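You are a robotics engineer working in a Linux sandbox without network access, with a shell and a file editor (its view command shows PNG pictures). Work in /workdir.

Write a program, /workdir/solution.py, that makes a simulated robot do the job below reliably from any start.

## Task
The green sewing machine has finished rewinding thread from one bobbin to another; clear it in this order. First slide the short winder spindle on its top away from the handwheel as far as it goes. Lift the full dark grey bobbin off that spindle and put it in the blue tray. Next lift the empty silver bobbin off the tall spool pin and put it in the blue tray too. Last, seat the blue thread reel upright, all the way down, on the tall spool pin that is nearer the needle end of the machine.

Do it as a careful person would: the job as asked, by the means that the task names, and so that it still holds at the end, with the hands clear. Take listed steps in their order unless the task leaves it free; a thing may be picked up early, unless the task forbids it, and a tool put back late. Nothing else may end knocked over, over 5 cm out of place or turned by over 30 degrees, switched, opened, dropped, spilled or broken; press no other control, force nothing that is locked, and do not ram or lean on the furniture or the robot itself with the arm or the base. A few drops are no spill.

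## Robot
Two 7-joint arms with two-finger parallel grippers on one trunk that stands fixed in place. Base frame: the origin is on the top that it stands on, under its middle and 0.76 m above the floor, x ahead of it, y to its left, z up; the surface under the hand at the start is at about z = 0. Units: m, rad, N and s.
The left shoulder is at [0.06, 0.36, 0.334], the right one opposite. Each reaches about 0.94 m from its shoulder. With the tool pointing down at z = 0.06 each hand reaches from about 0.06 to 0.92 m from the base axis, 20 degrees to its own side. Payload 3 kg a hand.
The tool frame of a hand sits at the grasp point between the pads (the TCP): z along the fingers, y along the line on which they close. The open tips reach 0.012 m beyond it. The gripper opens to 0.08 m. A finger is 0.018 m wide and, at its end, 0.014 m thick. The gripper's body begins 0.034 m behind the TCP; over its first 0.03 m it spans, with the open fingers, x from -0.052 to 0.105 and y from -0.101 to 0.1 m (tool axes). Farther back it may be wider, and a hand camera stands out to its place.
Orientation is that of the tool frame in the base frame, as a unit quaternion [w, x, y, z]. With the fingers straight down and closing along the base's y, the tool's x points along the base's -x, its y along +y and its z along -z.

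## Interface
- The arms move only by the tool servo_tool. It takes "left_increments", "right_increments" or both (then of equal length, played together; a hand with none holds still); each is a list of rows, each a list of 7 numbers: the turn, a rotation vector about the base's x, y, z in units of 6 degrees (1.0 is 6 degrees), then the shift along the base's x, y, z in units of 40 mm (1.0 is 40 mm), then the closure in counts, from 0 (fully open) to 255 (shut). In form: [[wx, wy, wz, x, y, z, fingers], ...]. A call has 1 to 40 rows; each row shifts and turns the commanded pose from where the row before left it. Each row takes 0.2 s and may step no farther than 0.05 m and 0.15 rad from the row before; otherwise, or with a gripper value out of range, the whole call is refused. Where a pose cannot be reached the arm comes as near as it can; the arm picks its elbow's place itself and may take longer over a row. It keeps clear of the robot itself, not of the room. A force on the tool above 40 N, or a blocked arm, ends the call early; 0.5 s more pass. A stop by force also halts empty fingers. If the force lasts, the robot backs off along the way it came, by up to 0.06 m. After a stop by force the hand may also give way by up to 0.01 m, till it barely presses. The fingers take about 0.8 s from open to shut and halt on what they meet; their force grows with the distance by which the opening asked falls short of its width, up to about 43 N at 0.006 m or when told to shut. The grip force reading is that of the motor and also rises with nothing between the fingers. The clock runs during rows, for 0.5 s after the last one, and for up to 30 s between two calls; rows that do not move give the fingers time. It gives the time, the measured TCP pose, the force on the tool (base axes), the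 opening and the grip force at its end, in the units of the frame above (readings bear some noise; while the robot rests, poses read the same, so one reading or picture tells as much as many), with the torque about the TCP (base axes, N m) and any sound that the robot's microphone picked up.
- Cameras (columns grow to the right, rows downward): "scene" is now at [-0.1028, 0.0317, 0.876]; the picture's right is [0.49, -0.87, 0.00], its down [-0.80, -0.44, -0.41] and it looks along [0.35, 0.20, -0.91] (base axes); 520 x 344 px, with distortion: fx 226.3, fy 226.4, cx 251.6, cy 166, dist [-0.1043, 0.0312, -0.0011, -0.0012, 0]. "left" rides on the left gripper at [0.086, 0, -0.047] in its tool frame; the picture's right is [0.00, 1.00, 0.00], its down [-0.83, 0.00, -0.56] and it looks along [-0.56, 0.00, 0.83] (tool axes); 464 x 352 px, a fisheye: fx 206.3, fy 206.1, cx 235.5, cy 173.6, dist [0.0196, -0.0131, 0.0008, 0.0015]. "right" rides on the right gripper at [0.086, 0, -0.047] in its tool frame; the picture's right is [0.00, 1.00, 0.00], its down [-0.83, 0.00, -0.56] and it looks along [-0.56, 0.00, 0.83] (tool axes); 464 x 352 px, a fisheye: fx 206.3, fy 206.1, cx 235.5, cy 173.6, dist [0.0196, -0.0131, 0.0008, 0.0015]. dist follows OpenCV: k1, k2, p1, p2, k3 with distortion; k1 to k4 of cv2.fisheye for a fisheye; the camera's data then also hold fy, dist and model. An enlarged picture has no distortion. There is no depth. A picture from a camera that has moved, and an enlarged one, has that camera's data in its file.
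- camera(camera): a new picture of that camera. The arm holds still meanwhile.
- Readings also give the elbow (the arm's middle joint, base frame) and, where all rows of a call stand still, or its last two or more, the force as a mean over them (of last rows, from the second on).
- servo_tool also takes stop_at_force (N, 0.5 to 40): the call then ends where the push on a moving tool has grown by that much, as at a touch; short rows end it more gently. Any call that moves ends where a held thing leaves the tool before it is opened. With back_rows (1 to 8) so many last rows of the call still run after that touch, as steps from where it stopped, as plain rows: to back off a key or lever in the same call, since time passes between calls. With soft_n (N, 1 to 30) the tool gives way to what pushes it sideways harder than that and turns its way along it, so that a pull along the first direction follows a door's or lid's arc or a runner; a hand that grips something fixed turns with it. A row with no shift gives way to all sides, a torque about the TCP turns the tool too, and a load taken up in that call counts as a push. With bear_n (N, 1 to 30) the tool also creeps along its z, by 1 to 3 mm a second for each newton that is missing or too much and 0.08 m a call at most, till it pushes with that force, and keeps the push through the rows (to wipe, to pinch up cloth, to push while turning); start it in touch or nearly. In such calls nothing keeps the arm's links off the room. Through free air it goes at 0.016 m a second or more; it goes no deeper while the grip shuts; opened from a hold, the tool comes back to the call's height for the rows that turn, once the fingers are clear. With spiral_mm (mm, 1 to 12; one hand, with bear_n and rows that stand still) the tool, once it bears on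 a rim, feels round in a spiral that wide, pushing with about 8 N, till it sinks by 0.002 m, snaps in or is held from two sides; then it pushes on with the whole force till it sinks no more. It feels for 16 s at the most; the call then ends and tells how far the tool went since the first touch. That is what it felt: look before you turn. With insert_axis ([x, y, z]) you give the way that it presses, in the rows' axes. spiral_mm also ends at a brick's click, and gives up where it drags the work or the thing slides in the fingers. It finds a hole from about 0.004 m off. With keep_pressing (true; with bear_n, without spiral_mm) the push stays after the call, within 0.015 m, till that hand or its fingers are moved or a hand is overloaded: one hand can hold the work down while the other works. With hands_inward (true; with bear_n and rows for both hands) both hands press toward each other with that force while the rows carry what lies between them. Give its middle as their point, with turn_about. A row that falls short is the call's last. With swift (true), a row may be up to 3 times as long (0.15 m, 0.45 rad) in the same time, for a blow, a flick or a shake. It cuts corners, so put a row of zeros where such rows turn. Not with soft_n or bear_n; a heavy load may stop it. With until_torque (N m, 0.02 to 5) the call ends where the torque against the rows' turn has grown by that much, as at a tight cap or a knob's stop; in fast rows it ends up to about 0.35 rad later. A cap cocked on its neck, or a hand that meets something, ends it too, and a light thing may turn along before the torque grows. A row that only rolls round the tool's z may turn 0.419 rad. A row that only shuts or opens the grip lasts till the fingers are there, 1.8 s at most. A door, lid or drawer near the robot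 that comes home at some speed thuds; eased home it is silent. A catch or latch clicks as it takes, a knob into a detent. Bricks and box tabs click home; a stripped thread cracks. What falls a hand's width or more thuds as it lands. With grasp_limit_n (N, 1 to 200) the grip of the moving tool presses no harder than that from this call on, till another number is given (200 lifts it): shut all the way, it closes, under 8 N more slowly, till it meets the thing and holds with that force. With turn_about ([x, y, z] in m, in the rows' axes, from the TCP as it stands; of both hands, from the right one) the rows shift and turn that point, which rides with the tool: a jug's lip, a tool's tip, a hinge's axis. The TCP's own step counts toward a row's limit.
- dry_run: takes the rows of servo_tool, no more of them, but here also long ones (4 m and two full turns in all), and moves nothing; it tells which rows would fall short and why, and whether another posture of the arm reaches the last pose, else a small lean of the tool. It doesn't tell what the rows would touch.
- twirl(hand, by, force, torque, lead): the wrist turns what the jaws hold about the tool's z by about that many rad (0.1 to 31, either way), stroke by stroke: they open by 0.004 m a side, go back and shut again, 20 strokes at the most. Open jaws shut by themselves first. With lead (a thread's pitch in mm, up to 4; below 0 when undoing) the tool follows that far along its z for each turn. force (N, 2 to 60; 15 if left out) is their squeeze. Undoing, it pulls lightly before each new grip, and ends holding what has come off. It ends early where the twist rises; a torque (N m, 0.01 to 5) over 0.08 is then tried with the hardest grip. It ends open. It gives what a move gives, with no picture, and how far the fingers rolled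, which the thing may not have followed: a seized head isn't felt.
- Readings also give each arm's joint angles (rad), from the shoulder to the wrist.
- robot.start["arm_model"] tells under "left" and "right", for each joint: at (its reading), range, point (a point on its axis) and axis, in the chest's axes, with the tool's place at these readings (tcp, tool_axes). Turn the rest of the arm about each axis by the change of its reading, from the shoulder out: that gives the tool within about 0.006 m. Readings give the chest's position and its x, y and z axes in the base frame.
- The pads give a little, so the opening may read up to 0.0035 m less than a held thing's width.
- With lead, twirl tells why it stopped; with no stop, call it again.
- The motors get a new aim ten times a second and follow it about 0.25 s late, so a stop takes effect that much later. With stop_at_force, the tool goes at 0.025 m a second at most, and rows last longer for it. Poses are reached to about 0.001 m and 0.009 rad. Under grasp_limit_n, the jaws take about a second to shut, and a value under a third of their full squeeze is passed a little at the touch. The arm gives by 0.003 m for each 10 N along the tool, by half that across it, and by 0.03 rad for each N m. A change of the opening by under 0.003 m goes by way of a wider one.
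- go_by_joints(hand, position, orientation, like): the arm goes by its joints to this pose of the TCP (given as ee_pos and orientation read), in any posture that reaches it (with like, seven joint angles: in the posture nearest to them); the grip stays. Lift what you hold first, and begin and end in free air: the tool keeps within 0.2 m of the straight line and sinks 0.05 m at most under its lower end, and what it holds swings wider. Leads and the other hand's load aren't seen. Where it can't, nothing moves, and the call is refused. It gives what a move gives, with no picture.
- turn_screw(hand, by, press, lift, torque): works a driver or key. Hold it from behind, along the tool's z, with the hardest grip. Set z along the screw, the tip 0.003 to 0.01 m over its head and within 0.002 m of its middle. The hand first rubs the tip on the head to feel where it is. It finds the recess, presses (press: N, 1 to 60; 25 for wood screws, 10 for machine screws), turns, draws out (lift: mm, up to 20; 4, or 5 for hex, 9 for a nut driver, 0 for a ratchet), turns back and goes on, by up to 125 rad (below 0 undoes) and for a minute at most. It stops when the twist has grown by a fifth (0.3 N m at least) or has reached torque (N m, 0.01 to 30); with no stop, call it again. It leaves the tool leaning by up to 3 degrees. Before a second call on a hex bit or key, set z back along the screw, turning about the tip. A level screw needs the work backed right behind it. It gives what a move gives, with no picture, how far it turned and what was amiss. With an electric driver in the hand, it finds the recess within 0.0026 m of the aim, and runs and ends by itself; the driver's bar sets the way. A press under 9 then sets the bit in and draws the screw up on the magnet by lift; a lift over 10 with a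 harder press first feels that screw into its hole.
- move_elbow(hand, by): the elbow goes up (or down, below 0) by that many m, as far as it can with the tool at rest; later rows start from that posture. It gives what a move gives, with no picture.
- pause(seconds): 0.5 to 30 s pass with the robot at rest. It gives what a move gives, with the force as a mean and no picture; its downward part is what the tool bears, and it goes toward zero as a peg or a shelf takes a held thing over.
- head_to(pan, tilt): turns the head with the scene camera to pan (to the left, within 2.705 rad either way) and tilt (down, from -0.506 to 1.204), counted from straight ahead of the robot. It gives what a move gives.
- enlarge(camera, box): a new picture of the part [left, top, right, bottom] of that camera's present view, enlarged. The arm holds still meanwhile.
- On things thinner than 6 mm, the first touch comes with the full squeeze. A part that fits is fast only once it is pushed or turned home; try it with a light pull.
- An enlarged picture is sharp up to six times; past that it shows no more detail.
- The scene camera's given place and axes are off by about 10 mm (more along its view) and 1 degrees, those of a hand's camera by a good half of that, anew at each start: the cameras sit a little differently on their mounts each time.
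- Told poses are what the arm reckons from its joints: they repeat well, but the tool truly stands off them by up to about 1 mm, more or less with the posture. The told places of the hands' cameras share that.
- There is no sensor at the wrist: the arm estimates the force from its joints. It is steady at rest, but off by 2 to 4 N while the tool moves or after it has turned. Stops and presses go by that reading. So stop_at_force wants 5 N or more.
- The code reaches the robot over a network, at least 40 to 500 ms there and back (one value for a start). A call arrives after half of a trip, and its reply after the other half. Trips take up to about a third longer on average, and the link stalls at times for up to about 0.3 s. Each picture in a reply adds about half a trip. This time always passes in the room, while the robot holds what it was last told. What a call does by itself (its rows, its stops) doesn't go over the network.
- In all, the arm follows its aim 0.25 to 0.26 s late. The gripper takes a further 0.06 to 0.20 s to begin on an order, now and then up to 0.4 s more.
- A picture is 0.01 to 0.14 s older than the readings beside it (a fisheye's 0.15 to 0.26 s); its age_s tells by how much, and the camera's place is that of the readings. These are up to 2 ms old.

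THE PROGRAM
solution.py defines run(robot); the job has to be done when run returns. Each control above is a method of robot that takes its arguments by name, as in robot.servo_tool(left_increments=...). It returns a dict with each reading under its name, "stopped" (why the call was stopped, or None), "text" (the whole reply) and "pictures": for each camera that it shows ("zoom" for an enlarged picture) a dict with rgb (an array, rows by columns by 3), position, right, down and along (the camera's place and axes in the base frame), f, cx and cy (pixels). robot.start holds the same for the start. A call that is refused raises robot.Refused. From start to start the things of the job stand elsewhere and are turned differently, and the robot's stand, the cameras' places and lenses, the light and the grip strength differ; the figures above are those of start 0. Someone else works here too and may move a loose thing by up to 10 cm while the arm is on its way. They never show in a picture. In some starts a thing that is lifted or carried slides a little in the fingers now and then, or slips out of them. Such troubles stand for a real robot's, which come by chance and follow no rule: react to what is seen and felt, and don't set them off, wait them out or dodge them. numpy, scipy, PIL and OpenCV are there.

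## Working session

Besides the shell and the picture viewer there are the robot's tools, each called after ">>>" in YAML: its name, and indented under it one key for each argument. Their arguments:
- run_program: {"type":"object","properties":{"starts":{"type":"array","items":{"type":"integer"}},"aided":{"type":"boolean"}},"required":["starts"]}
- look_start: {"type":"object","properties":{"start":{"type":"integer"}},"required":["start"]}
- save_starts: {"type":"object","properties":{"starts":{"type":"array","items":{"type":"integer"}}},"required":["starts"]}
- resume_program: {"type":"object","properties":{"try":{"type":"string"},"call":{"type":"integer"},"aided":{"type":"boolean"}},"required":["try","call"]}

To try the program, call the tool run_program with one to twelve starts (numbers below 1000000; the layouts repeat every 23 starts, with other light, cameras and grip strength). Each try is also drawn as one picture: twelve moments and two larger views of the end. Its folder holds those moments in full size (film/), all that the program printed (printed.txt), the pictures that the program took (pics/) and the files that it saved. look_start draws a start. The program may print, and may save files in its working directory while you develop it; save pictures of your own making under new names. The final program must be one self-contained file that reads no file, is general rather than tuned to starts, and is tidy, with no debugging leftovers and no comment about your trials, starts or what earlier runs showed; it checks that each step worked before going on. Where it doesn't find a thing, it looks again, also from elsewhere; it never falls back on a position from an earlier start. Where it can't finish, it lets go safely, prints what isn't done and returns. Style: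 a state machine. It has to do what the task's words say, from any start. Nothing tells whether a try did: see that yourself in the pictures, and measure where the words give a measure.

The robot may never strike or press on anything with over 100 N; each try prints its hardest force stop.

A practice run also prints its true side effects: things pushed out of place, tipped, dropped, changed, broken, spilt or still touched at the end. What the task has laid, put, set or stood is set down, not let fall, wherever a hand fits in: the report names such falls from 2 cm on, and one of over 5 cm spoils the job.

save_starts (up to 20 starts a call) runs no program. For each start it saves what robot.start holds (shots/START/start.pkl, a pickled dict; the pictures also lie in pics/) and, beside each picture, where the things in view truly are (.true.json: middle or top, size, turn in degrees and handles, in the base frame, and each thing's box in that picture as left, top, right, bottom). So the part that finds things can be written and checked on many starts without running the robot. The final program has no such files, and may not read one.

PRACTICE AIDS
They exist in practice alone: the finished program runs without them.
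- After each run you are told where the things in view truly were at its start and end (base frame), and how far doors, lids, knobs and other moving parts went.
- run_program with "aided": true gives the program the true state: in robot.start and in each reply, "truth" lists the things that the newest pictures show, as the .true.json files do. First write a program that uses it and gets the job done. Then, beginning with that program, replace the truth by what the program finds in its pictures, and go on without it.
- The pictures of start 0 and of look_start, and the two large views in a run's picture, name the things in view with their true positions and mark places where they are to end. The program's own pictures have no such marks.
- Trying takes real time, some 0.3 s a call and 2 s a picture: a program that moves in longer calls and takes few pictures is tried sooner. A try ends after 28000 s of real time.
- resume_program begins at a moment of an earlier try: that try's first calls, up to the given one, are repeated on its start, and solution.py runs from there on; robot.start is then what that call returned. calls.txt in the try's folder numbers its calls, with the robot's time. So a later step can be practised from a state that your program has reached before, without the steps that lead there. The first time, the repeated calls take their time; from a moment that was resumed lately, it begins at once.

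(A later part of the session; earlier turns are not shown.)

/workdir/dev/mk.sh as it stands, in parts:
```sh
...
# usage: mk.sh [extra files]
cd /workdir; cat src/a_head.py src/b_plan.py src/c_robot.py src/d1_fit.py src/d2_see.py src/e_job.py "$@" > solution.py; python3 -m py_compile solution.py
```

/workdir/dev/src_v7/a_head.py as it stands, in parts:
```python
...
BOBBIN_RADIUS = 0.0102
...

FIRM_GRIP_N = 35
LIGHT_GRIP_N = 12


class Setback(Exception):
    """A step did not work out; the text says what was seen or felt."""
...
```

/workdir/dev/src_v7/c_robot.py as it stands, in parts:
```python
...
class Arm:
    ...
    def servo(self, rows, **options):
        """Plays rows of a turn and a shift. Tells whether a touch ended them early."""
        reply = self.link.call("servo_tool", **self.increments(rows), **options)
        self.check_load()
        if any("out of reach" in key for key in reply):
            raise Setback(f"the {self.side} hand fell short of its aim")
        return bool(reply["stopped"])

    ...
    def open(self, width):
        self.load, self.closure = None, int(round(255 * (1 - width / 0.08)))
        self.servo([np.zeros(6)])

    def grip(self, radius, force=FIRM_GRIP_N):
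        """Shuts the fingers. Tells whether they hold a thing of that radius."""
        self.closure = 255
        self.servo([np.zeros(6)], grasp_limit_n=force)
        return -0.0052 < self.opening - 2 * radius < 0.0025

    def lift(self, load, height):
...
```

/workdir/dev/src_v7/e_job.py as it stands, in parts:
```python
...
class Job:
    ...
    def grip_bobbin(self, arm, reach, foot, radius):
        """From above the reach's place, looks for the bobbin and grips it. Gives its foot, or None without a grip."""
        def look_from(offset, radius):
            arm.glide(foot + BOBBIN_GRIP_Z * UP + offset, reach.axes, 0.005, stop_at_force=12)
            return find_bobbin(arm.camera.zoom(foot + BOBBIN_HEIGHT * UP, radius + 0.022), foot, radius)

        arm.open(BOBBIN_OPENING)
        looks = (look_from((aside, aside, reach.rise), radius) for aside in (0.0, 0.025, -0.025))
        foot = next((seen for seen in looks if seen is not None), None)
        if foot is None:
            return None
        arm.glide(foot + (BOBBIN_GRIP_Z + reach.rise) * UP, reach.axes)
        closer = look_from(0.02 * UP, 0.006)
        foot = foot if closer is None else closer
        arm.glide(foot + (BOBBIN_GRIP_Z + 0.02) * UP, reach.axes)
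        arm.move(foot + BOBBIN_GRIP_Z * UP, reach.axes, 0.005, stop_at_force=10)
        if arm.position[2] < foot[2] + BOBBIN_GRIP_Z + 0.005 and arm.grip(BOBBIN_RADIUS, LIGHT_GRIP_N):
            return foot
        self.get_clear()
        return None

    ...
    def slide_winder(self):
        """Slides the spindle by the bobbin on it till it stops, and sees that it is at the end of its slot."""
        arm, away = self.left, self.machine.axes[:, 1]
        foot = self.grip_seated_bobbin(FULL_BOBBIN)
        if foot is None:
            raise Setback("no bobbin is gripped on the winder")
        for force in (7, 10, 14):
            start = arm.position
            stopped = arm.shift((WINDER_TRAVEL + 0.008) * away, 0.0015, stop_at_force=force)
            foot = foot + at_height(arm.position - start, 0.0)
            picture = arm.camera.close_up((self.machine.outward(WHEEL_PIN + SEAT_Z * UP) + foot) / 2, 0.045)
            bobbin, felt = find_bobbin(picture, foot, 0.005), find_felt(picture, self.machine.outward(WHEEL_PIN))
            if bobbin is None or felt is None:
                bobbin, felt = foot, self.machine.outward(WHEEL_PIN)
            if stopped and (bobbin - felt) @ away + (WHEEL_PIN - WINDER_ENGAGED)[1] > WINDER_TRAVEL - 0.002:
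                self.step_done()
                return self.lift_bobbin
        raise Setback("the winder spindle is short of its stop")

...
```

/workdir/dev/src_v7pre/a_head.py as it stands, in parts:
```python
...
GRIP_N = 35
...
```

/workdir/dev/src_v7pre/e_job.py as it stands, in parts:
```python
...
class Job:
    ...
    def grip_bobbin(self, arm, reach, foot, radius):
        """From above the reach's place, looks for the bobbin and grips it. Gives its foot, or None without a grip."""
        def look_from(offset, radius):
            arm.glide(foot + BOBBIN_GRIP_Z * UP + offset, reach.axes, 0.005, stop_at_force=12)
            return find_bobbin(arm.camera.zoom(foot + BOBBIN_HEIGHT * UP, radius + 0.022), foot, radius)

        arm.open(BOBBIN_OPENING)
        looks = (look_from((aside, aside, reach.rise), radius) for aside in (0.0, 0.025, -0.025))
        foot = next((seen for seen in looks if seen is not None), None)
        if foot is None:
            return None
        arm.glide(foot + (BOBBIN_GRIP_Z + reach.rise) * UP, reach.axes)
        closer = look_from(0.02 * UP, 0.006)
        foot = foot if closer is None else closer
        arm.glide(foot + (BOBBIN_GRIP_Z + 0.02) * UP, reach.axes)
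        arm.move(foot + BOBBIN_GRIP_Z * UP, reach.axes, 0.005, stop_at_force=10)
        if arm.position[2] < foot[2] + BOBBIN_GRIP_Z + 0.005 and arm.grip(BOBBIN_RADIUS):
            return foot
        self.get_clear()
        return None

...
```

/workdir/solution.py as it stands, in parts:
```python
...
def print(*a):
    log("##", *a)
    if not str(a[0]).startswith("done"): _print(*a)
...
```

```bash
cd /workdir && python - <<'E'
import re
def sub(path, old, new):
    s=open(path).read()
    assert s.count(old)==1,(path,old,s.count(old))
    open(path,'w').write(s.replace(old,new))
sub('src/a_head.py','FIRM_GRIP_N = 35\nLIGHT_GRIP_N = 12\n','GRIP_N = 35\n')
sub('src/c_robot.py','''    def grip(self, radius, force=FIRM_GRIP_N):
        """Shuts the fingers. Tells whether they hold a thing of that radius."""
        self.closure = 255
        self.servo([np.zeros(6)], grasp_limit_n=force)
        return -0.0052 < self.opening - 2 * radius < 0.0025
''','''    def holds(self, radius):
        return -0.0052 < self.opening - 2 * radius < 0.0025

    def grip(self, radius):
        """Shuts the fingers. Tells whether they hold a thing of that radius."""
        self.closure = 255
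        self.servo([np.zeros(6)], grasp_limit_n=GRIP_N)
        return self.holds(radius)
''')
sub('src/e_job.py','arm.grip(BOBBIN_RADIUS, LIGHT_GRIP_N)','arm.grip(BOBBIN_RADIUS)')
sub('src/e_job.py','''stop_at_force=force)
            foot = foot''','''stop_at_force=force)
            if not arm.holds(BOBBIN_RADIUS):
                raise Setback("the bobbin on the winder is no longer between the fingers")
            foot = foot''')
E
cat dev/mk.sh; dev/mk.sh; wc -l solution.py; awk 'length>120' solution.py; python -m pyflakes solution.py 2>&1 | head; cat src/b_plan.py
```

```text
#!/bin/bash
# usage: mk.sh [extra files]
cd /workdir; cat src/a_head.py src/b_plan.py src/c_robot.py src/d1_fit.py src/d2_see.py src/e_job.py "$@" > solution.py; python3 -m py_compile solution.py
1746 solution.py
python3.13: No module named pyflakes


# ---------------------------------------------------------------- the robot's shape, and ways round the things

# Balls that cover the right arm's links: link, place from the shoulder at zero joint angles, radius.
LINK_BALLS = np.array([
    (1, 0, -.075, 0, .058), (1, 0, -.03, 0, .058), (1, 0, -.03, -.07, .06), (1, 0, 0, -.12, .06),
    (1, 0, 0, -.17, .06), (2, 0, .03, 0, .058), (2, 0, .075, 0, .058), (2, 0, .04, .07, .06), (2, 0, 0, .12, .06),
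    (2, 0, 0, .17, .06), (3, 0, 0, .216, .06), (3, .02, .01, .256, .06), (3, .0825, .06, .316, .055),
    (3, .0825, .02, .316, .055), (4, .0825, -.02, .316, .055), (4, .0825, -.06, .316, .055),
    (4, .01, -.01, .376, .058), (4, 0, 0, .411, .058), (5, 0, 0, .48, .058), (5, 0, .04, .52, .045),
    (5, 0, .075, .56, .036), (5, 0, .085, .6, .036), (5, 0, .09, .645, .042), (5, 0, .08, .7, .054),
    (5, 0, .04, .7, .052), (6, 0, -.005, .7, .052), (6, -.045, 0, .69, .052), (6, -.088, 0, .665, .048),
    (6, -.088, 0, .71, .048), (6, -.088, 0, .745, .047), (7, -.088, 0, .775, .047)])
# Balls that cover the hand without its fingers, in the tool frame: body, wrist, cable, camera, rear box.
HAND_BALLS = np.array(
    [(0, y, -.052, .018) for y in np.linspace(-.084, .084, 9)]
    + [(0, y, -.088, .023) for y in np.linspace(-.08, .08, 7)]
    + [(0, side * .066, -.126, .025) for side in (-1, 1)] + [(0, side * .09, -.115, .015) for side in (-1, 1)]
    + [(0, 0, -.105, .034), (.093, 0, -.058, .02), (.065, 0, -.08, .012)]
    + [(-.04, y, z, .017) for y in (-.01, .01) for z in (-.065, -.087)])
# Space left to the other things on the table (machine frame), and to all things until the machine is found.
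CLUTTER_BOXES = [((-0.27, -1.2, 0.0), (0.5, -0.68, 0.2)), ((0.16, -0.68, 0.0), (0.5, -0.29, 0.14)),
                 ((0.02, 0.22, 0.0), (0.5, 1.0, 0.11)), ((-0.5, 0.4, 0.0), (0.02, 1.0, 0.1)),
                 ((-0.25, -0.74, 0.0), (0.07, -0.45, 0.012))]
UNSEEN_BOX = ((0.2, -1.0, 0.0), (1.0, 1.0, 0.37))
JOINT_MARGIN = 0.1
ROOMY = 0.025
LEAST_ROOM = 0.002
SNUG_ROOM = -0.004  # within what the balls and boxes stand out from the real shapes
JOINT_MOVE_GAPS = np.array([0.03, 0.03, 0.015])


def length(vectors):
    return np.sqrt(np.einsum("...i,...i", vectors, vectors))


def box_distance(points, low, high):
    return length(points - np.clip(points, low, high))


def rod_distance(points, start, end):
    span = np.subtract(end, start)
    along = np.clip((points - start) @ span / (span @ span), 0.0, 1.0)
    return length(points - start - along[..., None] * span)


def balls_distance(points, centres, radii):
    return (cdist(points.reshape(-1, 3), centres) - radii).min(axis=1).reshape(points.shape[:-1])


class Chain:
    """Kinematics of one arm. Every method takes a batch of postures."""

    def __init__(self, start, side):
        model = start["arm_model"][side]
        chest, axes = np.array(start["chest position"]), np.array(start["chest axes"])
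        self.rest = np.array(model["at"])
        self.low, self.high = np.array(model["range"]).T
        self.points = np.array(model["point"]) @ axes + chest
        self.axes = unit(np.array(model["axis"]) @ axes)
        self.tcp = np.array(model["tcp"]) @ axes + chest
        self.tool = Rotation.from_matrix((np.array(model["tool_axes"]) @ axes).T).as_matrix()
        self.shoulder = self.points[0]
        self.crosses = np.cross(np.eye(3), self.axes[:, None, :])
        self.ball_link = LINK_BALLS[:, 0].astype(int) - 1
        upright = LINK_BALLS[:, 1:4] * (1, -1 if side == "left" else 1, 1) + self.shoulder
        turns, shifts = self.links(np.zeros((1, 7)))
        self.ball_rest = np.einsum("kji,kj->ki", turns[0, self.ball_link], upright - shifts[0, self.ball_link])

    def links(self, q):
        """How far each link has turned and shifted from where the model has it."""
        turns, shifts = np.empty((len(q), 7, 3, 3)), np.empty((len(q), 7, 3))
        turn, shift = np.eye(3)[None], np.zeros((1, 3))
        for i, cross in enumerate(self.crosses):
            angle = (q[:, i] - self.rest[i])[:, None, None]
            joint = np.eye(3) + np.sin(angle) * cross + (1 - np.cos(angle)) * (cross @ cross)
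            shift = shift + (turn @ (self.points[i] - joint @ self.points[i])[..., None])[..., 0]
            turn = turn @ joint
            turns[:, i], shifts[:, i] = turn, shift
        return turns, shifts

    def tool_pose(self, q):
        turns, shifts = self.links(q)
        return turns[:, 6] @ self.tcp + shifts[:, 6], turns[:, 6] @ self.tool

    def solve(self, q, position, axes, steps, bounded=False):
        """Least-norm steps toward a tool pose, as the servo takes them. Gives the postures and which arrived."""
        for step in range(steps + 1):
            turns, shifts = self.links(q)
            tcp = turns[:, 6] @ self.tcp + shifts[:, 6]
            twist = Rotation.from_matrix(axes @ np.swapaxes(turns[:, 6] @ self.tool, 1, 2)).as_rotvec()
            error = np.hstack([position - tcp, twist])
            if step == steps:
                break
            joint_axes = (turns @ self.axes[..., None])[..., 0]
            joint_points = (turns @ self.points[..., None])[..., 0] + shifts
            jacobian = np.concatenate([np.cross(joint_axes, tcp[:, None] - joint_points), joint_axes], axis=2)
            pull = np.linalg.solve(np.swapaxes(jacobian, 1, 2) @ jacobian + 1e-4 * np.eye(6), error[..., None])
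            q = q + np.clip((jacobian @ pull)[..., 0], -0.5, 0.5)
            if bounded:
                q = np.clip(q, self.low + JOINT_MARGIN, self.high - JOINT_MARGIN)
        return q, np.abs(error * (1, 1, 1, 0.2, 0.2, 0.2)).max(axis=1) < 0.001

    def slack(self, q):
        return np.minimum(q - self.low, self.high - q).min(axis=1)

    def balls(self, q, tool_balls):
        """Centres and radii of the balls of the links, followed by those that ride with the tool."""
        turns, shifts = self.links(q)
        links = (turns[:, self.ball_link] @ self.ball_rest[..., None])[..., 0] + shifts[:, self.ball_link]
        tcp = turns[:, 6] @ self.tcp + shifts[:, 6]
        riding = tool_balls[:, :3] @ np.swapaxes(turns[:, 6] @ self.tool, 1, 2) + tcp[:, None]
        return np.concatenate([links, riding], axis=1), np.r_[LINK_BALLS[:, 4], tool_balls[:, 3]]


def finger_balls(opening, shortened=0.0):
    return np.array([(0, side * (opening / 2 + out), z - shortened, radius) for side in (-1, 1)
                     for out, z, radius in ((0.007, 0.003, 0.012), (0.01, -0.01, 0.012), (0.017, -0.025, 0.014))])


@dataclass
class Reach:
    """A way to work at a place: the hand's attitude there, the posture above it, and the room on the way down."""
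    place: np.ndarray
    yaw: float
    lean: float
    rise: float
    entry: np.ndarray
    room: float

    @property
    def axes(self):
        return attitude(self.yaw, self.lean)


def choices(places, yaws, leans):
    """Every combination of a TCP place, a yaw and a lean, as rows of five numbers."""
    return np.array([(*place, yaw, lean) for place in np.atleast_2d(places) for yaw in yaws for lean in leans])


class Planner:
    """Finds postures and joint paths for one arm that keep clear of the robot and of the things known."""

    def __init__(self, chain, tool_balls, other_chain, other_balls, machine, tray, reel):
        self.chain, self.tool_balls = chain, np.vstack([HAND_BALLS, tool_balls])
        self.feet = [at_height(c.shoulder, 0.0) for c in (chain, other_chain)]
        self.other_balls, self.machine, self.tray, self.reel = other_balls, machine, tray, reel
        self.random = np.random.default_rng()

    def gaps(self, q):
        """For each posture, the room left by the table, by the things on it, and by the robot itself.
        The last is also negative near a joint's end."""
        centres, radii = self.chain.balls(q, self.tool_balls)
        elbow, wrist = np.searchsorted(self.chain.ball_link, (2, 4))
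        points, sizes = centres[:, elbow:], radii[elbow:]
        own_shoulder = np.min([length(centres[:, wrist:] - centres[:, i, None]) - radii[i] - 0.005
                               for i in range(elbow)], axis=0)
        robot = [box_distance(points, (-0.14, -0.035, 0.06), (0.072, 0.035, 0.115)),
                 rod_distance(points, (0, 0, 0), (0, 0, 0.03)) - 0.056,
                 rod_distance(points, (0.005, 0, 0.11), (-0.135, 0, 0.87)) - 0.026,
                 length(points - (-0.12, 0, 0.9)) - 0.11,
                 balls_distance(points, *self.other_balls) - 0.018]
        for foot in self.feet:
            robot.append(box_distance(points - foot, (-0.155, -0.096, 0.0), (0.03, 0.096, 0.022)))
            robot.append(box_distance(points - foot, (-0.135, -0.072, 0.0), (0.0, 0.072, 0.1)))
            robot.append(rod_distance(points - foot, (0, 0, -0.05), (0, 0, 0.17)) - 0.093)
        if self.machine:
            local = self.machine.inward(points)
            things = [box_distance(local, low, high) for low, high in MACHINE_BOXES + CLUTTER_BOXES]
            things += [rod_distance(local, pin, pin + PIN_TOP_Z * UP) for pin in (NEEDLE_PIN, WHEEL_PIN)]
        else:
            things = [box_distance(points, *UNSEEN_BOX)]
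        if self.tray:
            things.append(box_distance(self.tray.inward(points), *TRAY_BOX))
        if self.reel:
            ends = [self.reel.middle + side * (REEL_HEIGHT / 2 - 0.008) * self.reel.axis for side in (-1, 1)]
            things.append(rod_distance(points, *ends) - REEL_RADIUS - 0.003)
        return np.c_[2 * (points[..., 2] - sizes).min(axis=1) - 0.02,
                     (np.min(things, axis=0) - sizes).min(axis=1),
                     np.min([(np.min(robot, axis=0) - sizes).min(axis=1),
                             (own_shoulder - radii[wrist:]).min(axis=1),
                             0.2 * (self.chain.slack(q) - JOINT_MARGIN / 2)], axis=0)]

    def follow(self, q, position, axes, way, turn=np.zeros(3)):
        """The postures in which a straight servo move by `way` and `turn` ends, and the least gaps along it."""
        gaps = self.gaps(q)
        steps = int(np.ceil(max(1, length(way).max() / 0.02, length(turn).max() / 0.08)))
        for share in np.linspace(0, 1, steps + 1)[1:]:
            turned = Rotation.from_rotvec(share * turn).as_matrix() @ axes
            q, arrived = self.chain.solve(q, position + share * way, turned, 2)
            gaps = np.minimum(gaps, np.where(arrived[:, None], self.gaps(q), -1.0))
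        return q, gaps

    def direct_reach(self, now, options, rise, bonus):
        """The best way to one of the options that begins with a straight servo move; None if all are cramped."""
        q = np.tile(now, (len(options), 1))
        position, axes = self.chain.tool_pose(q)
        above, axes_there = options[:, :3] + rise * UP, attitude(options[:, 3], options[:, 4])
        turn = Rotation.from_matrix(axes_there @ np.swapaxes(axes, 1, 2)).as_rotvec()
        entry, gaps = self.follow(q, position, axes, above - position, turn)
        room = np.minimum(gaps, self.follow(entry, above, axes_there, -rise * UP)[1]).min(axis=1)
        best = np.argmax(np.minimum(room, ROOMY) + bonus)
        reach = Reach(options[best, :3], *options[best, 3:], rise, entry[best], room[best])
        return reach if reach.room > ROOMY / 2 else None

    def reaches(self, now, options, rise, bonus=0.0, play=0.0, least_room=LEAST_ROOM):
        """Ways to come straight down by `rise` to one of the options (see choices), the best first.
        Random postures are tried, and the best of them varied, in yaw and lean too by about `play`."""
        chain, random = self.chain, self.random
        count = int(np.clip(8 * len(options), 200, 1800))
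        tried = np.c_[options, np.broadcast_to(bonus, len(options))][random.integers(len(options), size=count)]
        q = random.uniform((-0.6, -0.7, -1.0, 1.4, -2.4, 0.2, -3.3), (2.0, 0.9, 1.2, 2.8, 2.4, 2.2, 1.8), (count, 7))
        q[::3, :6] = now[:6]
        kept = np.empty((0, 22))
        for search in range(8 if play else 5):
            places, axes = tried[:, :3], attitude(tried[:, 3], tried[:, 4])
            q, good = chain.solve(q, places, axes, 14 if search == 0 else 6, bounded=True)
            good &= (self.gaps(q).min(axis=1) > -0.015) & (q[:, 1] > -1.0) & (np.abs(q[:, 2]) < 1.6)
            if good.any():
                entry, gaps = self.follow(q[good], places[good], axes[good], rise * UP)
                room = gaps.min(axis=1)
                merit = (np.minimum(room, ROOMY) + 0.5 * np.minimum(gaps[:, 1], ROOMY) + tried[good, 5]
                         + 0.01 * np.minimum(chain.slack(q[good]), 0.5) - 0.003 * length(entry - now))
                kept = np.vstack([kept, np.c_[merit, room, tried[good], q[good], entry]])
                kept = kept[np.argsort(-kept[:, 0])]
                _, firsts = np.unique(np.round(kept[:, 8:15] / 0.3), axis=0, return_index=True)
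                kept = kept[np.sort(firsts)[:60]]
            if not len(kept):
                return []
            parents = kept[(len(kept) * random.random(count // 5) ** 2).astype(int)]
            tried, q = parents[:, 2:8], parents[:, 8:15] + random.normal(0, 0.25, (len(parents), 7))
            tried[:, 3:5] += random.normal(0, play, (len(parents), 2))
            tried[:, 4] = np.clip(tried[:, 4], options[:, 4].min(), options[:, 4].max())
        return [Reach(row[2:5], row[5], row[6], rise, row[15:], row[1]) for row in kept if row[1] >= least_room]

    def way_up(self, q):
        """How far the hand should rise from this posture to have room for a joint move, and the posture there."""
        def worth(gaps):
            return np.minimum(gaps, JOINT_MOVE_GAPS + 0.003).sum()

        position, axes = self.chain.tool_pose(q[None])
        gaps = self.gaps(q[None])[0]
        best, least = (worth(gaps), 0.0, q), np.minimum(gaps, 0.008) - 0.004
        for height in np.arange(0.02, 0.29, 0.02):
            (q,), arrived = self.chain.solve(q[None], position + height * UP, axes, 3)
            gaps = self.gaps(q[None])[0]
            if not arrived[0] or (gaps < least).any():
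                break
            if worth(gaps) > best[0] + 0.002:
                best = worth(gaps), height, q
        return best[1:]

    def free(self, start, end, margin):
        shares = np.linspace(0, 1, 2 + int(np.abs(end - start).max() / 0.02))[1:, None]
        return (self.gaps(start + shares * (end - start)) >= margin).all()

    def margin(self, start, goal):
        return np.minimum(JOINT_MOVE_GAPS, self.gaps(np.array([start, goal])).min(axis=0) - 0.003)

    def path(self, start, goal):
        """Postures from start to goal, joined by straight joint moves that keep clear; None if none is found."""
        margin = self.margin(start, goal)
        if self.free(start, goal, margin):
            return [goal]
        trees = [[(start, None)], [(goal, None)]]
        low = np.maximum(np.minimum(start, goal) - 0.9, self.chain.low + JOINT_MARGIN)
        high = np.minimum(np.maximum(start, goal) + 0.9, self.chain.high - JOINT_MARGIN)
        for attempt in range(700):
            growing, other = trees[attempt % 2], trees[1 - attempt % 2]
            tip = self.grow(growing, self.random.uniform(low, high), margin, 1)
            met = tip and self.grow(other, tip[0], margin, 20)
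            if met and np.allclose(met[0], tip[0]):
                halves = [[], []]
                for half, node in zip(halves, (met, tip) if attempt % 2 else (tip, met)):
                    while node:
                        half.append(node[0])
                        node = node[1]
                return self.shorten(halves[0][::-1] + halves[1][1:], margin)[1:]
        return None

    def grow(self, tree, target, margin, steps):
        node = tree[np.argmin(np.linalg.norm([q for q, _ in tree] - target, axis=1))]
        newest = None
        for _ in range(steps):
            distance = np.linalg.norm(target - node[0])
            q = node[0] + (target - node[0]) * min(1.0, 0.35 / max(distance, 1e-9))
            if not self.free(node[0], q, margin):
                break
            newest = node = (q, node)
            tree.append(node)
            if distance <= 0.35:
                break
        return newest

    def shorten(self, path, margin):
        """Drops the corners that aren't needed and pulls the rest toward the straight way."""
        for _ in range(6):
            i = 0
            while i < len(path) - 2:
                j = next(j for j in range(len(path) - 1, i, -1) if j == i + 1 or self.free(path[i], path[j], margin))
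                path = path[:i + 1] + path[j:]
                i += 1
            for i in range(1, len(path) - 1):
                for joints in list(np.eye(7)) + [np.ones(7)]:
                    q = path[i] + 0.4 * joints * ((path[i - 1] + path[i + 1]) / 2 - path[i])
                    if self.free(path[i - 1], q, margin) and self.free(q, path[i + 1], margin):
                        path[i] = q
        return path
```

```bash
cd /workdir && cat src/d1_fit.py src/d2_see.py
```

```text
# ---------------------------------------------------------------- fitting outlines to pictures

# An outline is an array with a row for each of its points: the point, the direction in which the outline runs there,
# the step in tones (see Picture.tones) expected from its right to its left as the camera sees it, and 1 if the point
# should be in view. With a step of zeros any edge will do.
ANY_EDGE = np.zeros(3)
BRIGHTER, GREENER, BLUER = np.eye(3)
TONE_WEIGHTS = np.array([1.0, 1.5, 1.5], np.float32)
FAINTEST_EDGE = 0.06


def ring(centre, radius, step=ANY_EDGE, count=48, axes=np.eye(3), arc=(0.0, 360.0)):
    """A circle round the third of the axes; seen from that side, its inside is on the left."""
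    angles = np.radians(arc[0] + (np.arange(count) + 0.5) / count * (arc[1] - arc[0]))
    across, along = np.c_[np.cos(angles), np.sin(angles)], np.c_[-np.sin(angles), np.cos(angles)]
    return np.c_[centre + radius * across @ axes[:, :2].T, along @ axes[:, :2].T, np.tile([*step, 1], (count, 1))]


def line(start, end, step=ANY_EDGE, count=12):
    span = np.subtract(end, start)
    return np.c_[start + np.outer((np.arange(count) + 0.5) / count, span), np.tile([*unit(span), *step, 1], (count, 1))]


def rectangle(half, z, step):
    """The sides of a level rectangle without its corners; seen from above, its inside is on the left."""
    corners = np.c_[np.array([(-1, -1), (1, -1), (1, 1), (-1, 1)]) * half, np.full(4, z)]
    return np.vstack([line(0.9 * a + 0.1 * b, 0.1 * a + 0.9 * b, step, 22)
                      for a, b in zip(corners, np.roll(corners, -1, axis=0))])


def placed(outline, origin, axes=np.eye(3)):
    return np.c_[outline[:, :3] @ axes.T + origin, outline[:, 3:6] @ axes.T, outline[:, 6:]]


def sample(image, pixels):
    flat = np.resize(pixels, (-(-pixels.size // 2048), 1024, 2)).astype(np.float32)
    values = cv2.remap(image, flat, None, cv2.INTER_LINEAR, borderMode=cv2.BORDER_REPLICATE)
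    return values.reshape(-1, 3)[:pixels.size // 2].reshape(*pixels.shape[:-1], 3)


def traced(picture, outline, shifts=0.0):
    """The pixels of an outline, the normals toward its left, and which of its points are in view."""
    points = outline[:, :3] + shifts
    pixels = picture.pixels(points)
    along = unit(picture.pixels(points + 1e-4 * outline[:, 3:6]) - pixels + 1e-12)
    return pixels, along[..., ::-1] * (1, -1), picture.shows(points) & (outline[:, 9] > 0)


def edge_strength(tones, pixels, normals, steps, gap):
    """How strong an edge of the expected kind runs through each pixel; one that runs across counts against it."""
    def change(way):
        return (sample(tones, pixels + gap * way) - sample(tones, pixels - gap * way)) * TONE_WEIGHTS

    over, along = change(normals), change(normals[..., ::-1] * (1, -1))
    strength = np.where(steps.any(axis=-1), (over * steps).sum(axis=-1), np.linalg.norm(over, axis=-1))
    return np.maximum(strength - 0.7 * np.linalg.norm(along, axis=-1), 0.0)


def likely_shifts(picture, outline, radius, count=3, plane=np.eye(3)[:2]):
    """Shifts of the outline within a plane, up to `radius`, at which the picture has edges like it; best first."""
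    outline = outline[outline[:, 9] > 0]
    outline = outline[::1 + len(outline) // (130 if radius < 0.1 else 36)]
    middle = outline[:, :3].mean(axis=0)
    scale = max(np.linalg.norm(picture.pixels(middle + 0.001 * way) - picture.pixels(middle)) for way in plane) / 0.001
    blur = max(1.0, scale * min(radius / 28, np.ptp(outline[:, :3], axis=0).max() / 16))
    tones = cv2.GaussianBlur(picture.tones, (0, 0), 0.7 * blur)
    ticks = np.arange(-radius, radius, 1.2 * blur / scale)
    shifts = np.stack(np.meshgrid(ticks, ticks), axis=-1) @ plane
    score = np.zeros(shifts.shape[:2], np.float32)
    for row in range(len(ticks)):
        pixels, normals, shown = traced(picture, outline, shifts[row, :, None])
        strength = edge_strength(tones, pixels, normals, outline[:, 6:9], blur)
        score[row] = (shown * strength / (strength + 2 * FAINTEST_EDGE)).mean(axis=-1)
    peaks = score == cv2.dilate(score, np.ones((5, 5)))
    return shifts[peaks][np.argsort(-score[peaks])[:count]]


def edges_near(picture, outline, span):
    """Which points of the outline have an edge within `span` pixels; where that edge is; and the normals there."""
    pixels, normals, shown = traced(picture, outline)
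    offsets = np.arange(-span - 1, span + 1.01, 0.25)
    strength = edge_strength(picture.tones, pixels[:, None] + offsets[:, None] * normals[:, None],
                             np.repeat(normals[:, None], len(offsets), axis=1), outline[:, None, 6:9], 1.2)
    crests = (strength > FAINTEST_EDGE) & (strength >= cv2.dilate(strength, np.ones((1, 7))))
    crests &= (np.abs(offsets) <= span) & shown[:, None]
    appeal = crests * np.sqrt(strength) * np.exp(-0.5 * (offsets / span) ** 2)
    return crests.any(axis=1), pixels + offsets[appeal.argmax(axis=1), None] * normals, normals


def share_seen(picture, outline):
    """The share of the outline in view that has an edge under it. At least half of the outline counts as in view."""
    in_view = max(traced(picture, outline)[2].sum(), outline[:, 9].sum() / 2, 1)
    return edges_near(picture, outline, 1.5)[0].sum() / in_view


def fit(picture, shape, guesses, play, spans=(6, 4, 2.5, 2)):
    """Adjusts the numbers from which `shape` makes an outline, each by about its `play`, till the outline lies on
    edges of the picture. Gives the numbers that come of the best guess, and the share of the outline seen there."""
    best = np.asarray(guesses[0], float), 0.0
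    for guess in guesses:
        numbers = guess = np.asarray(guess, float)
        for span in spans:
            seen, targets, normals = edges_near(picture, shape(numbers), span)

            def misfit(trial):
                gaps = ((picture.pixels(shape(trial)[:, :3]) - targets) * normals).sum(axis=1)[seen]
                return np.r_[np.sign(gaps) * np.sqrt(np.log1p((4 * gaps / span) ** 2)), (trial - guess) / play]

            numbers = least_squares(misfit, numbers, x_scale=np.array(play), max_nfev=12).x
        best = max(best, (numbers, share_seen(picture, shape(numbers))), key=lambda result: result[1])
    return best


def locate(picture, outline, place, radius, rise_play=1e-5, count=3):
    """Finds an outline that keeps its turn, within `radius` of a place. Gives where, and the share seen."""
    guesses = place + likely_shifts(picture, placed(outline, place), radius, count)
    return fit(picture, lambda origin: placed(outline, origin), guesses, (0.003, 0.003, rise_play))


def patches(picture, colour, middle, radius, pitch):
    """The patches of a colour on the level plane round `middle`, the largest first, as arrays of places."""
    ticks = np.arange(-radius, radius, pitch)
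    points = middle + np.stack(np.meshgrid(ticks, ticks), axis=-1) @ np.eye(3)[:2]
    mask = colour(*np.moveaxis(sample(picture.tones, picture.pixels(points)), -1, 0)) & picture.shows(points)
    _, labels, stats, _ = cv2.connectedComponentsWithStats(
        cv2.morphologyEx(mask.astype(np.uint8), cv2.MORPH_OPEN, np.ones((3, 3))))
    return [points[labels == label] for label in 1 + np.argsort(-stats[1:, cv2.CC_STAT_AREA])[:6]]


def bounding_frame(patch):
    """The frame in the middle of the least rectangle round a patch, with its y along the longer side."""
    middle, size, angle = cv2.minAreaRect(patch[:, :2].astype(np.float32))
    return Frame(*middle, (angle + 90 * (size[0] > size[1]) + 90) % 180 - 90)


def fit_frame(picture, outline, frames, radius, size_play=1e-5):
    """Fits a thing that stands level, beginning within `radius` of each of the frames. `outline` gives its outline
    for an eye's place, both in the thing's own frame."""
    def shape(numbers):
        frame = Frame(*numbers[:3])
        return placed(outline(frame.inward(picture.position)), at_height(numbers, 0.0), numbers[3] * frame.axes)

    starts = [np.array([frame.x, frame.y, frame.yaw, 1.0]) for frame in frames]
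    guesses = [start + (*shift, 0.0) for start in starts for shift in likely_shifts(picture, shape(start), radius, 2)]
    numbers, seen = fit(picture, shape, guesses, (0.01, 0.01, 5.0, size_play), (12, 6, 4, 2.5, 2))
    return Frame(*numbers[:3]), seen


# ---------------------------------------------------------------- what the things look like

# Edges of a finger that face the hand's camera: both ends (tool x, distance from the pad's face, tool z; in mm),
# and whether it is brighter on their left.
FINGER_EDGES = [((9, 9.2, 9.3), (9, 9.2, -4.5), 1), ((9, 14.2, 9), (9, 14.2, -4.5), 0),
                ((9, 1, 9.9), (9, 13.5, 9.9), 0), ((9, 0.5, -5.5), (9, 6.5, -5.5), 1),
                ((9, 16.4, -6.3), (9, 23.6, -19.3), 0), ((9, 8.5, -6.8), (9, 16.9, -20.5), 0),
                ((7, 8.1, -5.5), (-7, 8.1, -5.5), 1), ((-8.5, 0.5, -5.5), (-8.5, 6.5, -5.5), 0)]
FELT = ring(np.zeros(3), SEAT_RADIUS, -GREENER, 32)
DECK_MIDDLE = np.array([-0.024, -0.013, DECK_Z])
DECK_EDGES = [((-0.0668, 0.16), (-0.0668, -0.19), 30), ((-0.06, -0.196), (0.012, -0.196), 8),
              ((0.019, -0.19), (0.019, 0.1), 26), ((0.008, 0.17), (-0.06, 0.17), 8)]
DECK = np.vstack([line((*start, 0.276), (*end, 0.276), GREENER, count) for start, end, count in DECK_EDGES]
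                 + [placed(FELT, pin + SEAT_Z * UP) for pin in (WHEEL_PIN, NEEDLE_PIN)])
TRAY_RIM = rectangle(TRAY_HALF, TRAY_RIM_Z - 0.001, unit(GREENER + BLUER))
TRAY_FOOT = rectangle(TRAY_HALF - 0.003, 0.001, unit(GREENER + BLUER))
# The upper flange of a bobbin that lies flat: one of its six windows, and the whole of it.
BOBBIN_WINDOW = placed(np.vstack([ring(np.zeros(3), 0.0084, count=4, arc=(-20, 20)),
                                  ring(np.zeros(3), 0.0053, count=2, arc=(-14, 14)),
                                  line((0.0055, 0.0019, 0), (0.0074, 0.003, 0), count=2),
                                  line((0.0055, -0.0019, 0), (0.0074, -0.003, 0), count=2)]), BOBBIN_HEIGHT * UP)
BOBBIN_FLANGE = np.vstack([ring(BOBBIN_HEIGHT * UP, BOBBIN_RADIUS)]
                          + [placed(BOBBIN_WINDOW, np.zeros(3), Frame(0, 0, yaw).axes) for yaw in range(0, 360, 60)])


def machine_green(bright, green, blue):
    return (green > 0.14) & (blue < -0.06) & (blue > -0.5)


def tray_blue(bright, green, blue):
    return (green > 0.08) & (green + blue > 0.24) & (blue > 0.05)


def thread_blue(bright, green, blue):
    return (blue > 0.2) & (blue > 0.75 * green) & (green > 0.05)


def mount_error(picture, position, axes, opening):
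    """How a hand's camera sits off its told place (see Camera), from the fingers in its picture; None if unclear."""
    edges = [line(*(np.array(ends) / 1000 + (0, opening / 2, 0)) * (1, side, 1), side * step * BRIGHTER)
             for side in (1, -1) for *ends, step in FINGER_EDGES]
    fingers = placed(np.vstack(edges), position - picture.position, axes)

    def shape(error):
        turn = picture.axes.T @ Rotation.from_rotvec(error[:3]).as_matrix() @ picture.axes
        return placed(placed(fingers, -error[3:] @ picture.axes), picture.position, turn)

    starts = [np.r_[0, 0, 0, 0, 0, depth] for depth in np.arange(-0.015, 0.016, 0.006)]
    guesses = [start - np.r_[0, 0, 0, picture.axes @ shift] for start in starts
               for shift in likely_shifts(picture, shape(start), 0.018, 1, picture.axes[:2])]
    error, seen = fit(picture, shape, guesses, (0.002, 0.002, 0.01, 0.005, 0.005, 0.005))
    return error if seen > 0.55 else None


def find_machine(picture):
    """Roughly the middle of the machine: that of the largest green patch."""
    found = patches(picture, machine_green, np.array([0.4, 0.0, 0.23]), 0.9, 0.006)
    return found[0].mean(axis=0) if found and len(found[0]) > 400 else None


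def find_deck(picture, middle):
    """The machine's frame, from a picture taken above it. The spool pins tell its two ends apart."""
    found = patches(picture, machine_green, at_height(middle, DECK_Z), 0.35, 0.003)
    if not found:
        return None
    box = bounding_frame(found[0])
    turned = [Frame(box.x, box.y, yaw) for yaw in (box.yaw, box.yaw + 180)]
    guesses = [Frame(*frame.outward(-DECK_MIDDLE)[:2], frame.yaw) for frame in turned]
    frame, seen = fit_frame(picture, lambda eye: DECK, guesses, 0.04)
    return frame if seen > 0.5 else None


def tray_outline(eye):
    """On each side the rim or the foot, whichever the eye sees farther out."""
    rim_cast = eye + (TRAY_RIM[:, :3] - eye) * (eye[2] / (eye[2] - TRAY_RIM[:, 2:3]))
    outward = np.cross(TRAY_RIM[:, 3:6], UP)
    return np.where(((rim_cast - TRAY_FOOT[:, :3]) * outward).sum(axis=1, keepdims=True) > 0, TRAY_RIM, TRAY_FOOT)


def find_tray(picture, middle, radius, expected=None):
    """The tray's frame. Of a tray that is where it was expected, less has to be in view."""
    if expected:
        frame, seen = fit_frame(picture, tray_outline, [expected], 0.012, 0.01)
        if seen > 0.4:
            return frame
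    for patch in patches(picture, tray_blue, at_height(middle, TRAY_RIM_Z), radius, 0.002)[:3]:
        box = bounding_frame(patch)
        frame, seen = fit_frame(picture, tray_outline, [box, Frame(box.x, box.y, box.yaw % 180 - 90)], 0.04, 0.015)
        if seen > 0.6:
            return frame
    return None


def tray_contents(picture, tray):
    """Places in the tray's frame, 1 mm apart, at which something covers its blue floor."""
    ticks = [np.arange(0.003 - half, half - 0.002, 0.001) for half in TRAY_FLOOR_HALF]
    places = np.stack([*np.meshgrid(*ticks), np.full((len(ticks[1]), len(ticks[0])), 0.012)], axis=-1)
    blueness = sample(picture.tones, picture.pixels(tray.outward(places)))[..., 1:].sum(axis=-1)
    covered = (blueness < 0.5 * np.percentile(blueness, 60)).astype(np.uint8)
    for operation in (cv2.MORPH_CLOSE, cv2.MORPH_OPEN):
        covered = cv2.morphologyEx(covered, operation, np.ones((5, 5)))
    return places[covered > 0][:, :2]


def bobbin_candidates(picture, foot, radius):
    """Places within `radius` of a place, and on its level, at which something round and grey may be a bobbin."""
    rim = ring(foot + BOBBIN_HEIGHT * UP, BOBBIN_RADIUS, unit(BLUER - GREENER), 24)
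    return foot + likely_shifts(picture, rim, radius, 20)


def find_bobbin(picture, foot, radius, least_seen=0.38):
    """The foot of what looks most like a bobbin lying flat within `radius` of a place."""
    def shape(numbers):
        return placed(BOBBIN_FLANGE, at_height(numbers, foot[2]), Frame(*numbers).axes)

    guesses = [np.r_[(foot + shift)[:2], yaw] for yaw in range(0, 60, 15)
               for shift in likely_shifts(picture, shape(np.r_[foot[:2], yaw]), radius, 2)]
    numbers, seen = fit(picture, shape, guesses, (0.002, 0.002, 8.0), (4, 2.5, 2))
    return at_height(numbers, foot[2]) if seen > least_seen else None


def shows_windows(picture, foot):
    """Tells a bobbin from other round things: the tones round its flange rise and fall six times."""
    circles = [ring(foot + BOBBIN_HEIGHT * UP, radius, count=72)[:, :3] for radius in (0.006, 0.0068, 0.0076)]
    tones = sample(picture.tones, picture.pixels(circles)).mean(axis=0) * TONE_WEIGHTS
    power = (np.abs(np.fft.rfft(tones, axis=0)) ** 2).sum(axis=1)
    return power[6::6].sum() > 0.4 * power[3:].sum()


def find_felt(picture, place):
    """The middle of the felt disc round a spool pin that stands near the given place."""
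    middle, seen = locate(picture, FELT, at_height(place, SEAT_Z), 0.012)
    return middle if seen > 0.55 else None


def tilted(tilt):
    return Rotation.from_rotvec([*tilt, 0.0]).apply(UP)


def reel_outline(top, axis, eye):
    """A reel as it is seen from the side of its top. Its first 72 points are those of the top flange and the hole."""
    view = eye - top
    aside = view - (view @ axis) * axis + 1e-9
    axes = np.c_[unit(aside), np.cross(axis, unit(aside)), axis]
    foot = top - REEL_HEIGHT * axis
    near = [ring(top, REEL_RADIUS, count=24, axes=axes, arc=(90, 270)),
            ring(top - REEL_FLANGE * axis, REEL_RADIUS, count=24, axes=axes, arc=(-90, 90)),
            ring(top, REEL_HOLE_RADIUS, -BRIGHTER, 24, axes)]
    far = np.vstack([ring(foot, REEL_RADIUS, count=20, axes=axes, arc=(-80, 80)),
                     ring(foot + REEL_FLANGE * axis, REEL_THREAD_RADIUS, -BRIGHTER, 20, axes, (-70, 70))])
    toward = eye - far[:, :3]
    crossing = far[:, :3] + toward * ((top - REEL_FLANGE * axis - far[:, :3]) @ axis / (toward @ axis))[:, None]
    far[:, 9] = np.linalg.norm(crossing - top + REEL_FLANGE * axis, axis=1) > REEL_RADIUS + 0.0005
    return np.vstack([*near, far])


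def lying_reel_outline(middle, yaw, eye):
    """A reel that lies along the given direction: both sides of its thread, and where that ends in view, which is at
    a flange's rim or at its inner face."""
    axis = Frame(0, 0, yaw).axes[:, 0]
    along, half = (eye - middle) @ axis, REEL_HEIGHT / 2 - REEL_FLANGE
    toward = unit(eye - middle - along * axis)
    axes = np.c_[toward, np.cross(axis, toward), axis]
    end, side = half * axis, REEL_THREAD_RADIUS * axes[:, 1]
    return np.vstack([part for sign in (1, -1) for part in (
        line(middle + sign * (side + 0.75 * end), middle + sign * (side - 0.75 * end), -BLUER, 16),
        ring(middle + sign * end, REEL_RADIUS if sign * along > half else REEL_THREAD_RADIUS, sign * BRIGHTER, 16,
             axes, (-60, 60)))])


def reel_candidates(picture, middle, radius):
    """Places within `radius` at which the reel may be: round white tops, and patches of its thread's blue."""
    top = np.vstack([ring(at_height(middle, REEL_HEIGHT), REEL_RADIUS, BLUER, 24),
                     ring(at_height(middle, REEL_HEIGHT), REEL_HOLE_RADIUS, -BRIGHTER, 8)])
    tops = list(at_height(middle, REEL_HEIGHT / 2) + likely_shifts(picture, top, radius, 4))
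    threads = patches(picture, thread_blue, at_height(middle, REEL_RADIUS), radius, 0.002)
    blues = [patch.mean(axis=0) for patch in threads if 40 < len(patch) < 700]
    return tops[:1] + blues[:3] + tops[1:]


def find_reel(picture, middle, radius, expect_lying=False):
    """The reel, standing or lying within `radius` of a place. Of one that is expected to lie, less has to fit."""
    def standing(place):
        return reel_outline(at_height(place, REEL_HEIGHT), UP, picture.position)

    def lying(numbers):
        return lying_reel_outline(numbers[:3], numbers[3], picture.position)

    guesses = (middle + likely_shifts(picture, standing(middle)[:72], radius))[:, :2]
    place, seen = fit(picture, standing, guesses, (0.003, 0.003))
    stands = share_seen(picture, standing(place)[:48]) > 0.6 and share_seen(picture, standing(place)[48:72]) > 0.5
    if not stands or seen < 0.65:
        for patch in patches(picture, thread_blue, at_height(middle, REEL_LYING_Z), radius + 0.03, 0.001)[:2]:
            box = bounding_frame(patch)
            guess = np.r_[box.x, box.y, REEL_LYING_Z, box.yaw + 90]
            guesses = [guess + (*shift, 0.0) for shift in likely_shifts(picture, lying(guess), 0.02)]
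            numbers, seen = fit(picture, lying, guesses, (0.005, 0.005, 0.001, 10.0), (12, 6, 4, 2.5))
            if seen > (0.5 if expect_lying else 0.7):
                return Reel(numbers[:3], Frame(0, 0, numbers[3]).axes[:, 0])
    return Reel(at_height(place, REEL_HEIGHT / 2), UP) if stands else None


def find_held_reel(picture, top):
    """A reel that is about upright, with its top at the given place or slid down from it."""
    def shape(numbers):
        return reel_outline(numbers[:3], tilted(numbers[3:]), picture.position)

    def end(top):
        return shape(np.r_[top, 0, 0])[:72]

    starts = top + np.outer(np.arange(-0.036, 0.005, 0.004), UP)
    top, seen = fit(picture, end, [start + likely_shifts(picture, end(start), 0.012, 1)[0] for start in starts],
                    [0.004] * 3)
    if seen < 0.5:
        return None
    guesses = [np.r_[top, 0, 0]] + [np.r_[top, tilt * picture.axes[0, :2]] for tilt in np.arange(-0.3, 0.31, 0.04)]
    guesses.sort(key=lambda guess: -edges_near(picture, shape(guess)[72:], 4)[0].sum())
    numbers, seen = fit(picture, shape, guesses[:3], (0.002, 0.002, 0.002, 0.04, 0.04))
    axis = tilted(numbers[3:])
    return Reel(numbers[:3] - REEL_HEIGHT / 2 * axis, axis) if seen > 0.6 else None


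def reel_height_on_pin(picture, pin):
    """How far above its seat a reel is on the spool pin with this foot; None if no reel is seen on it."""
    rim = ring(np.zeros(3), REEL_RADIUS)
    fits = [locate(picture, rim, at_height(pin, SEAT_Z + REEL_HEIGHT + rise), 0.006, 0.01, 2)
            for rise in (0.0, 0.012, 0.024, 0.036, 0.048)]
    top, seen = max((result for result in fits if np.linalg.norm((result[0] - pin)[:2]) < 0.006),
                    key=lambda result: result[1], default=(None, 0.0))
    return top[2] - SEAT_Z - REEL_HEIGHT if seen > 0.7 else None
```

```bash
cd /workdir && cp -r src dev/src_v8 && python - <<'E'
import ast,re,collections
s=open('solution.py').read()
t=ast.parse(s)
defs=[]
for n in ast.walk(t):
    if isinstance(n,(ast.FunctionDef,ast.ClassDef)): defs.append(n.name)
for n in t.body:
    if isinstance(n,ast.Assign):
        for tg in n.targets:
            for x in ast.walk(tg):
                if isinstance(x,ast.Name): defs.append(x.id)
    if isinstance(n,(ast.Import,ast.ImportFrom)):
        for a in n.names: defs.append(a.asname or a.name)
words=collections.Counter(re.findall(r'\w+',s))
print([d for d in defs if words[d]<2 and not d.startswith('__')])
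# unused locals / args
for f in ast.walk(t):
    if isinstance(f,ast.FunctionDef):
        st={x.id for x in ast.walk(f) if isinstance(x,ast.Name) and isinstance(x.ctx,ast.Store)}|{a.arg for a in f.args.args}
        ld={x.id for x in ast.walk(f) if isinstance(x,ast.Name) and isinstance(x.ctx,ast.Load)}
        u=st-ld-{'_','self'}
        if u: print(f.name,u)
E
grep -n "open(\|truth\|pickle\|imwrite" solution.py | grep -v "arm.open\|self.open\|def open"
```

```text
[]
machine_green {'bright'}
tray_blue {'bright'}
thread_blue {'bright'}
```

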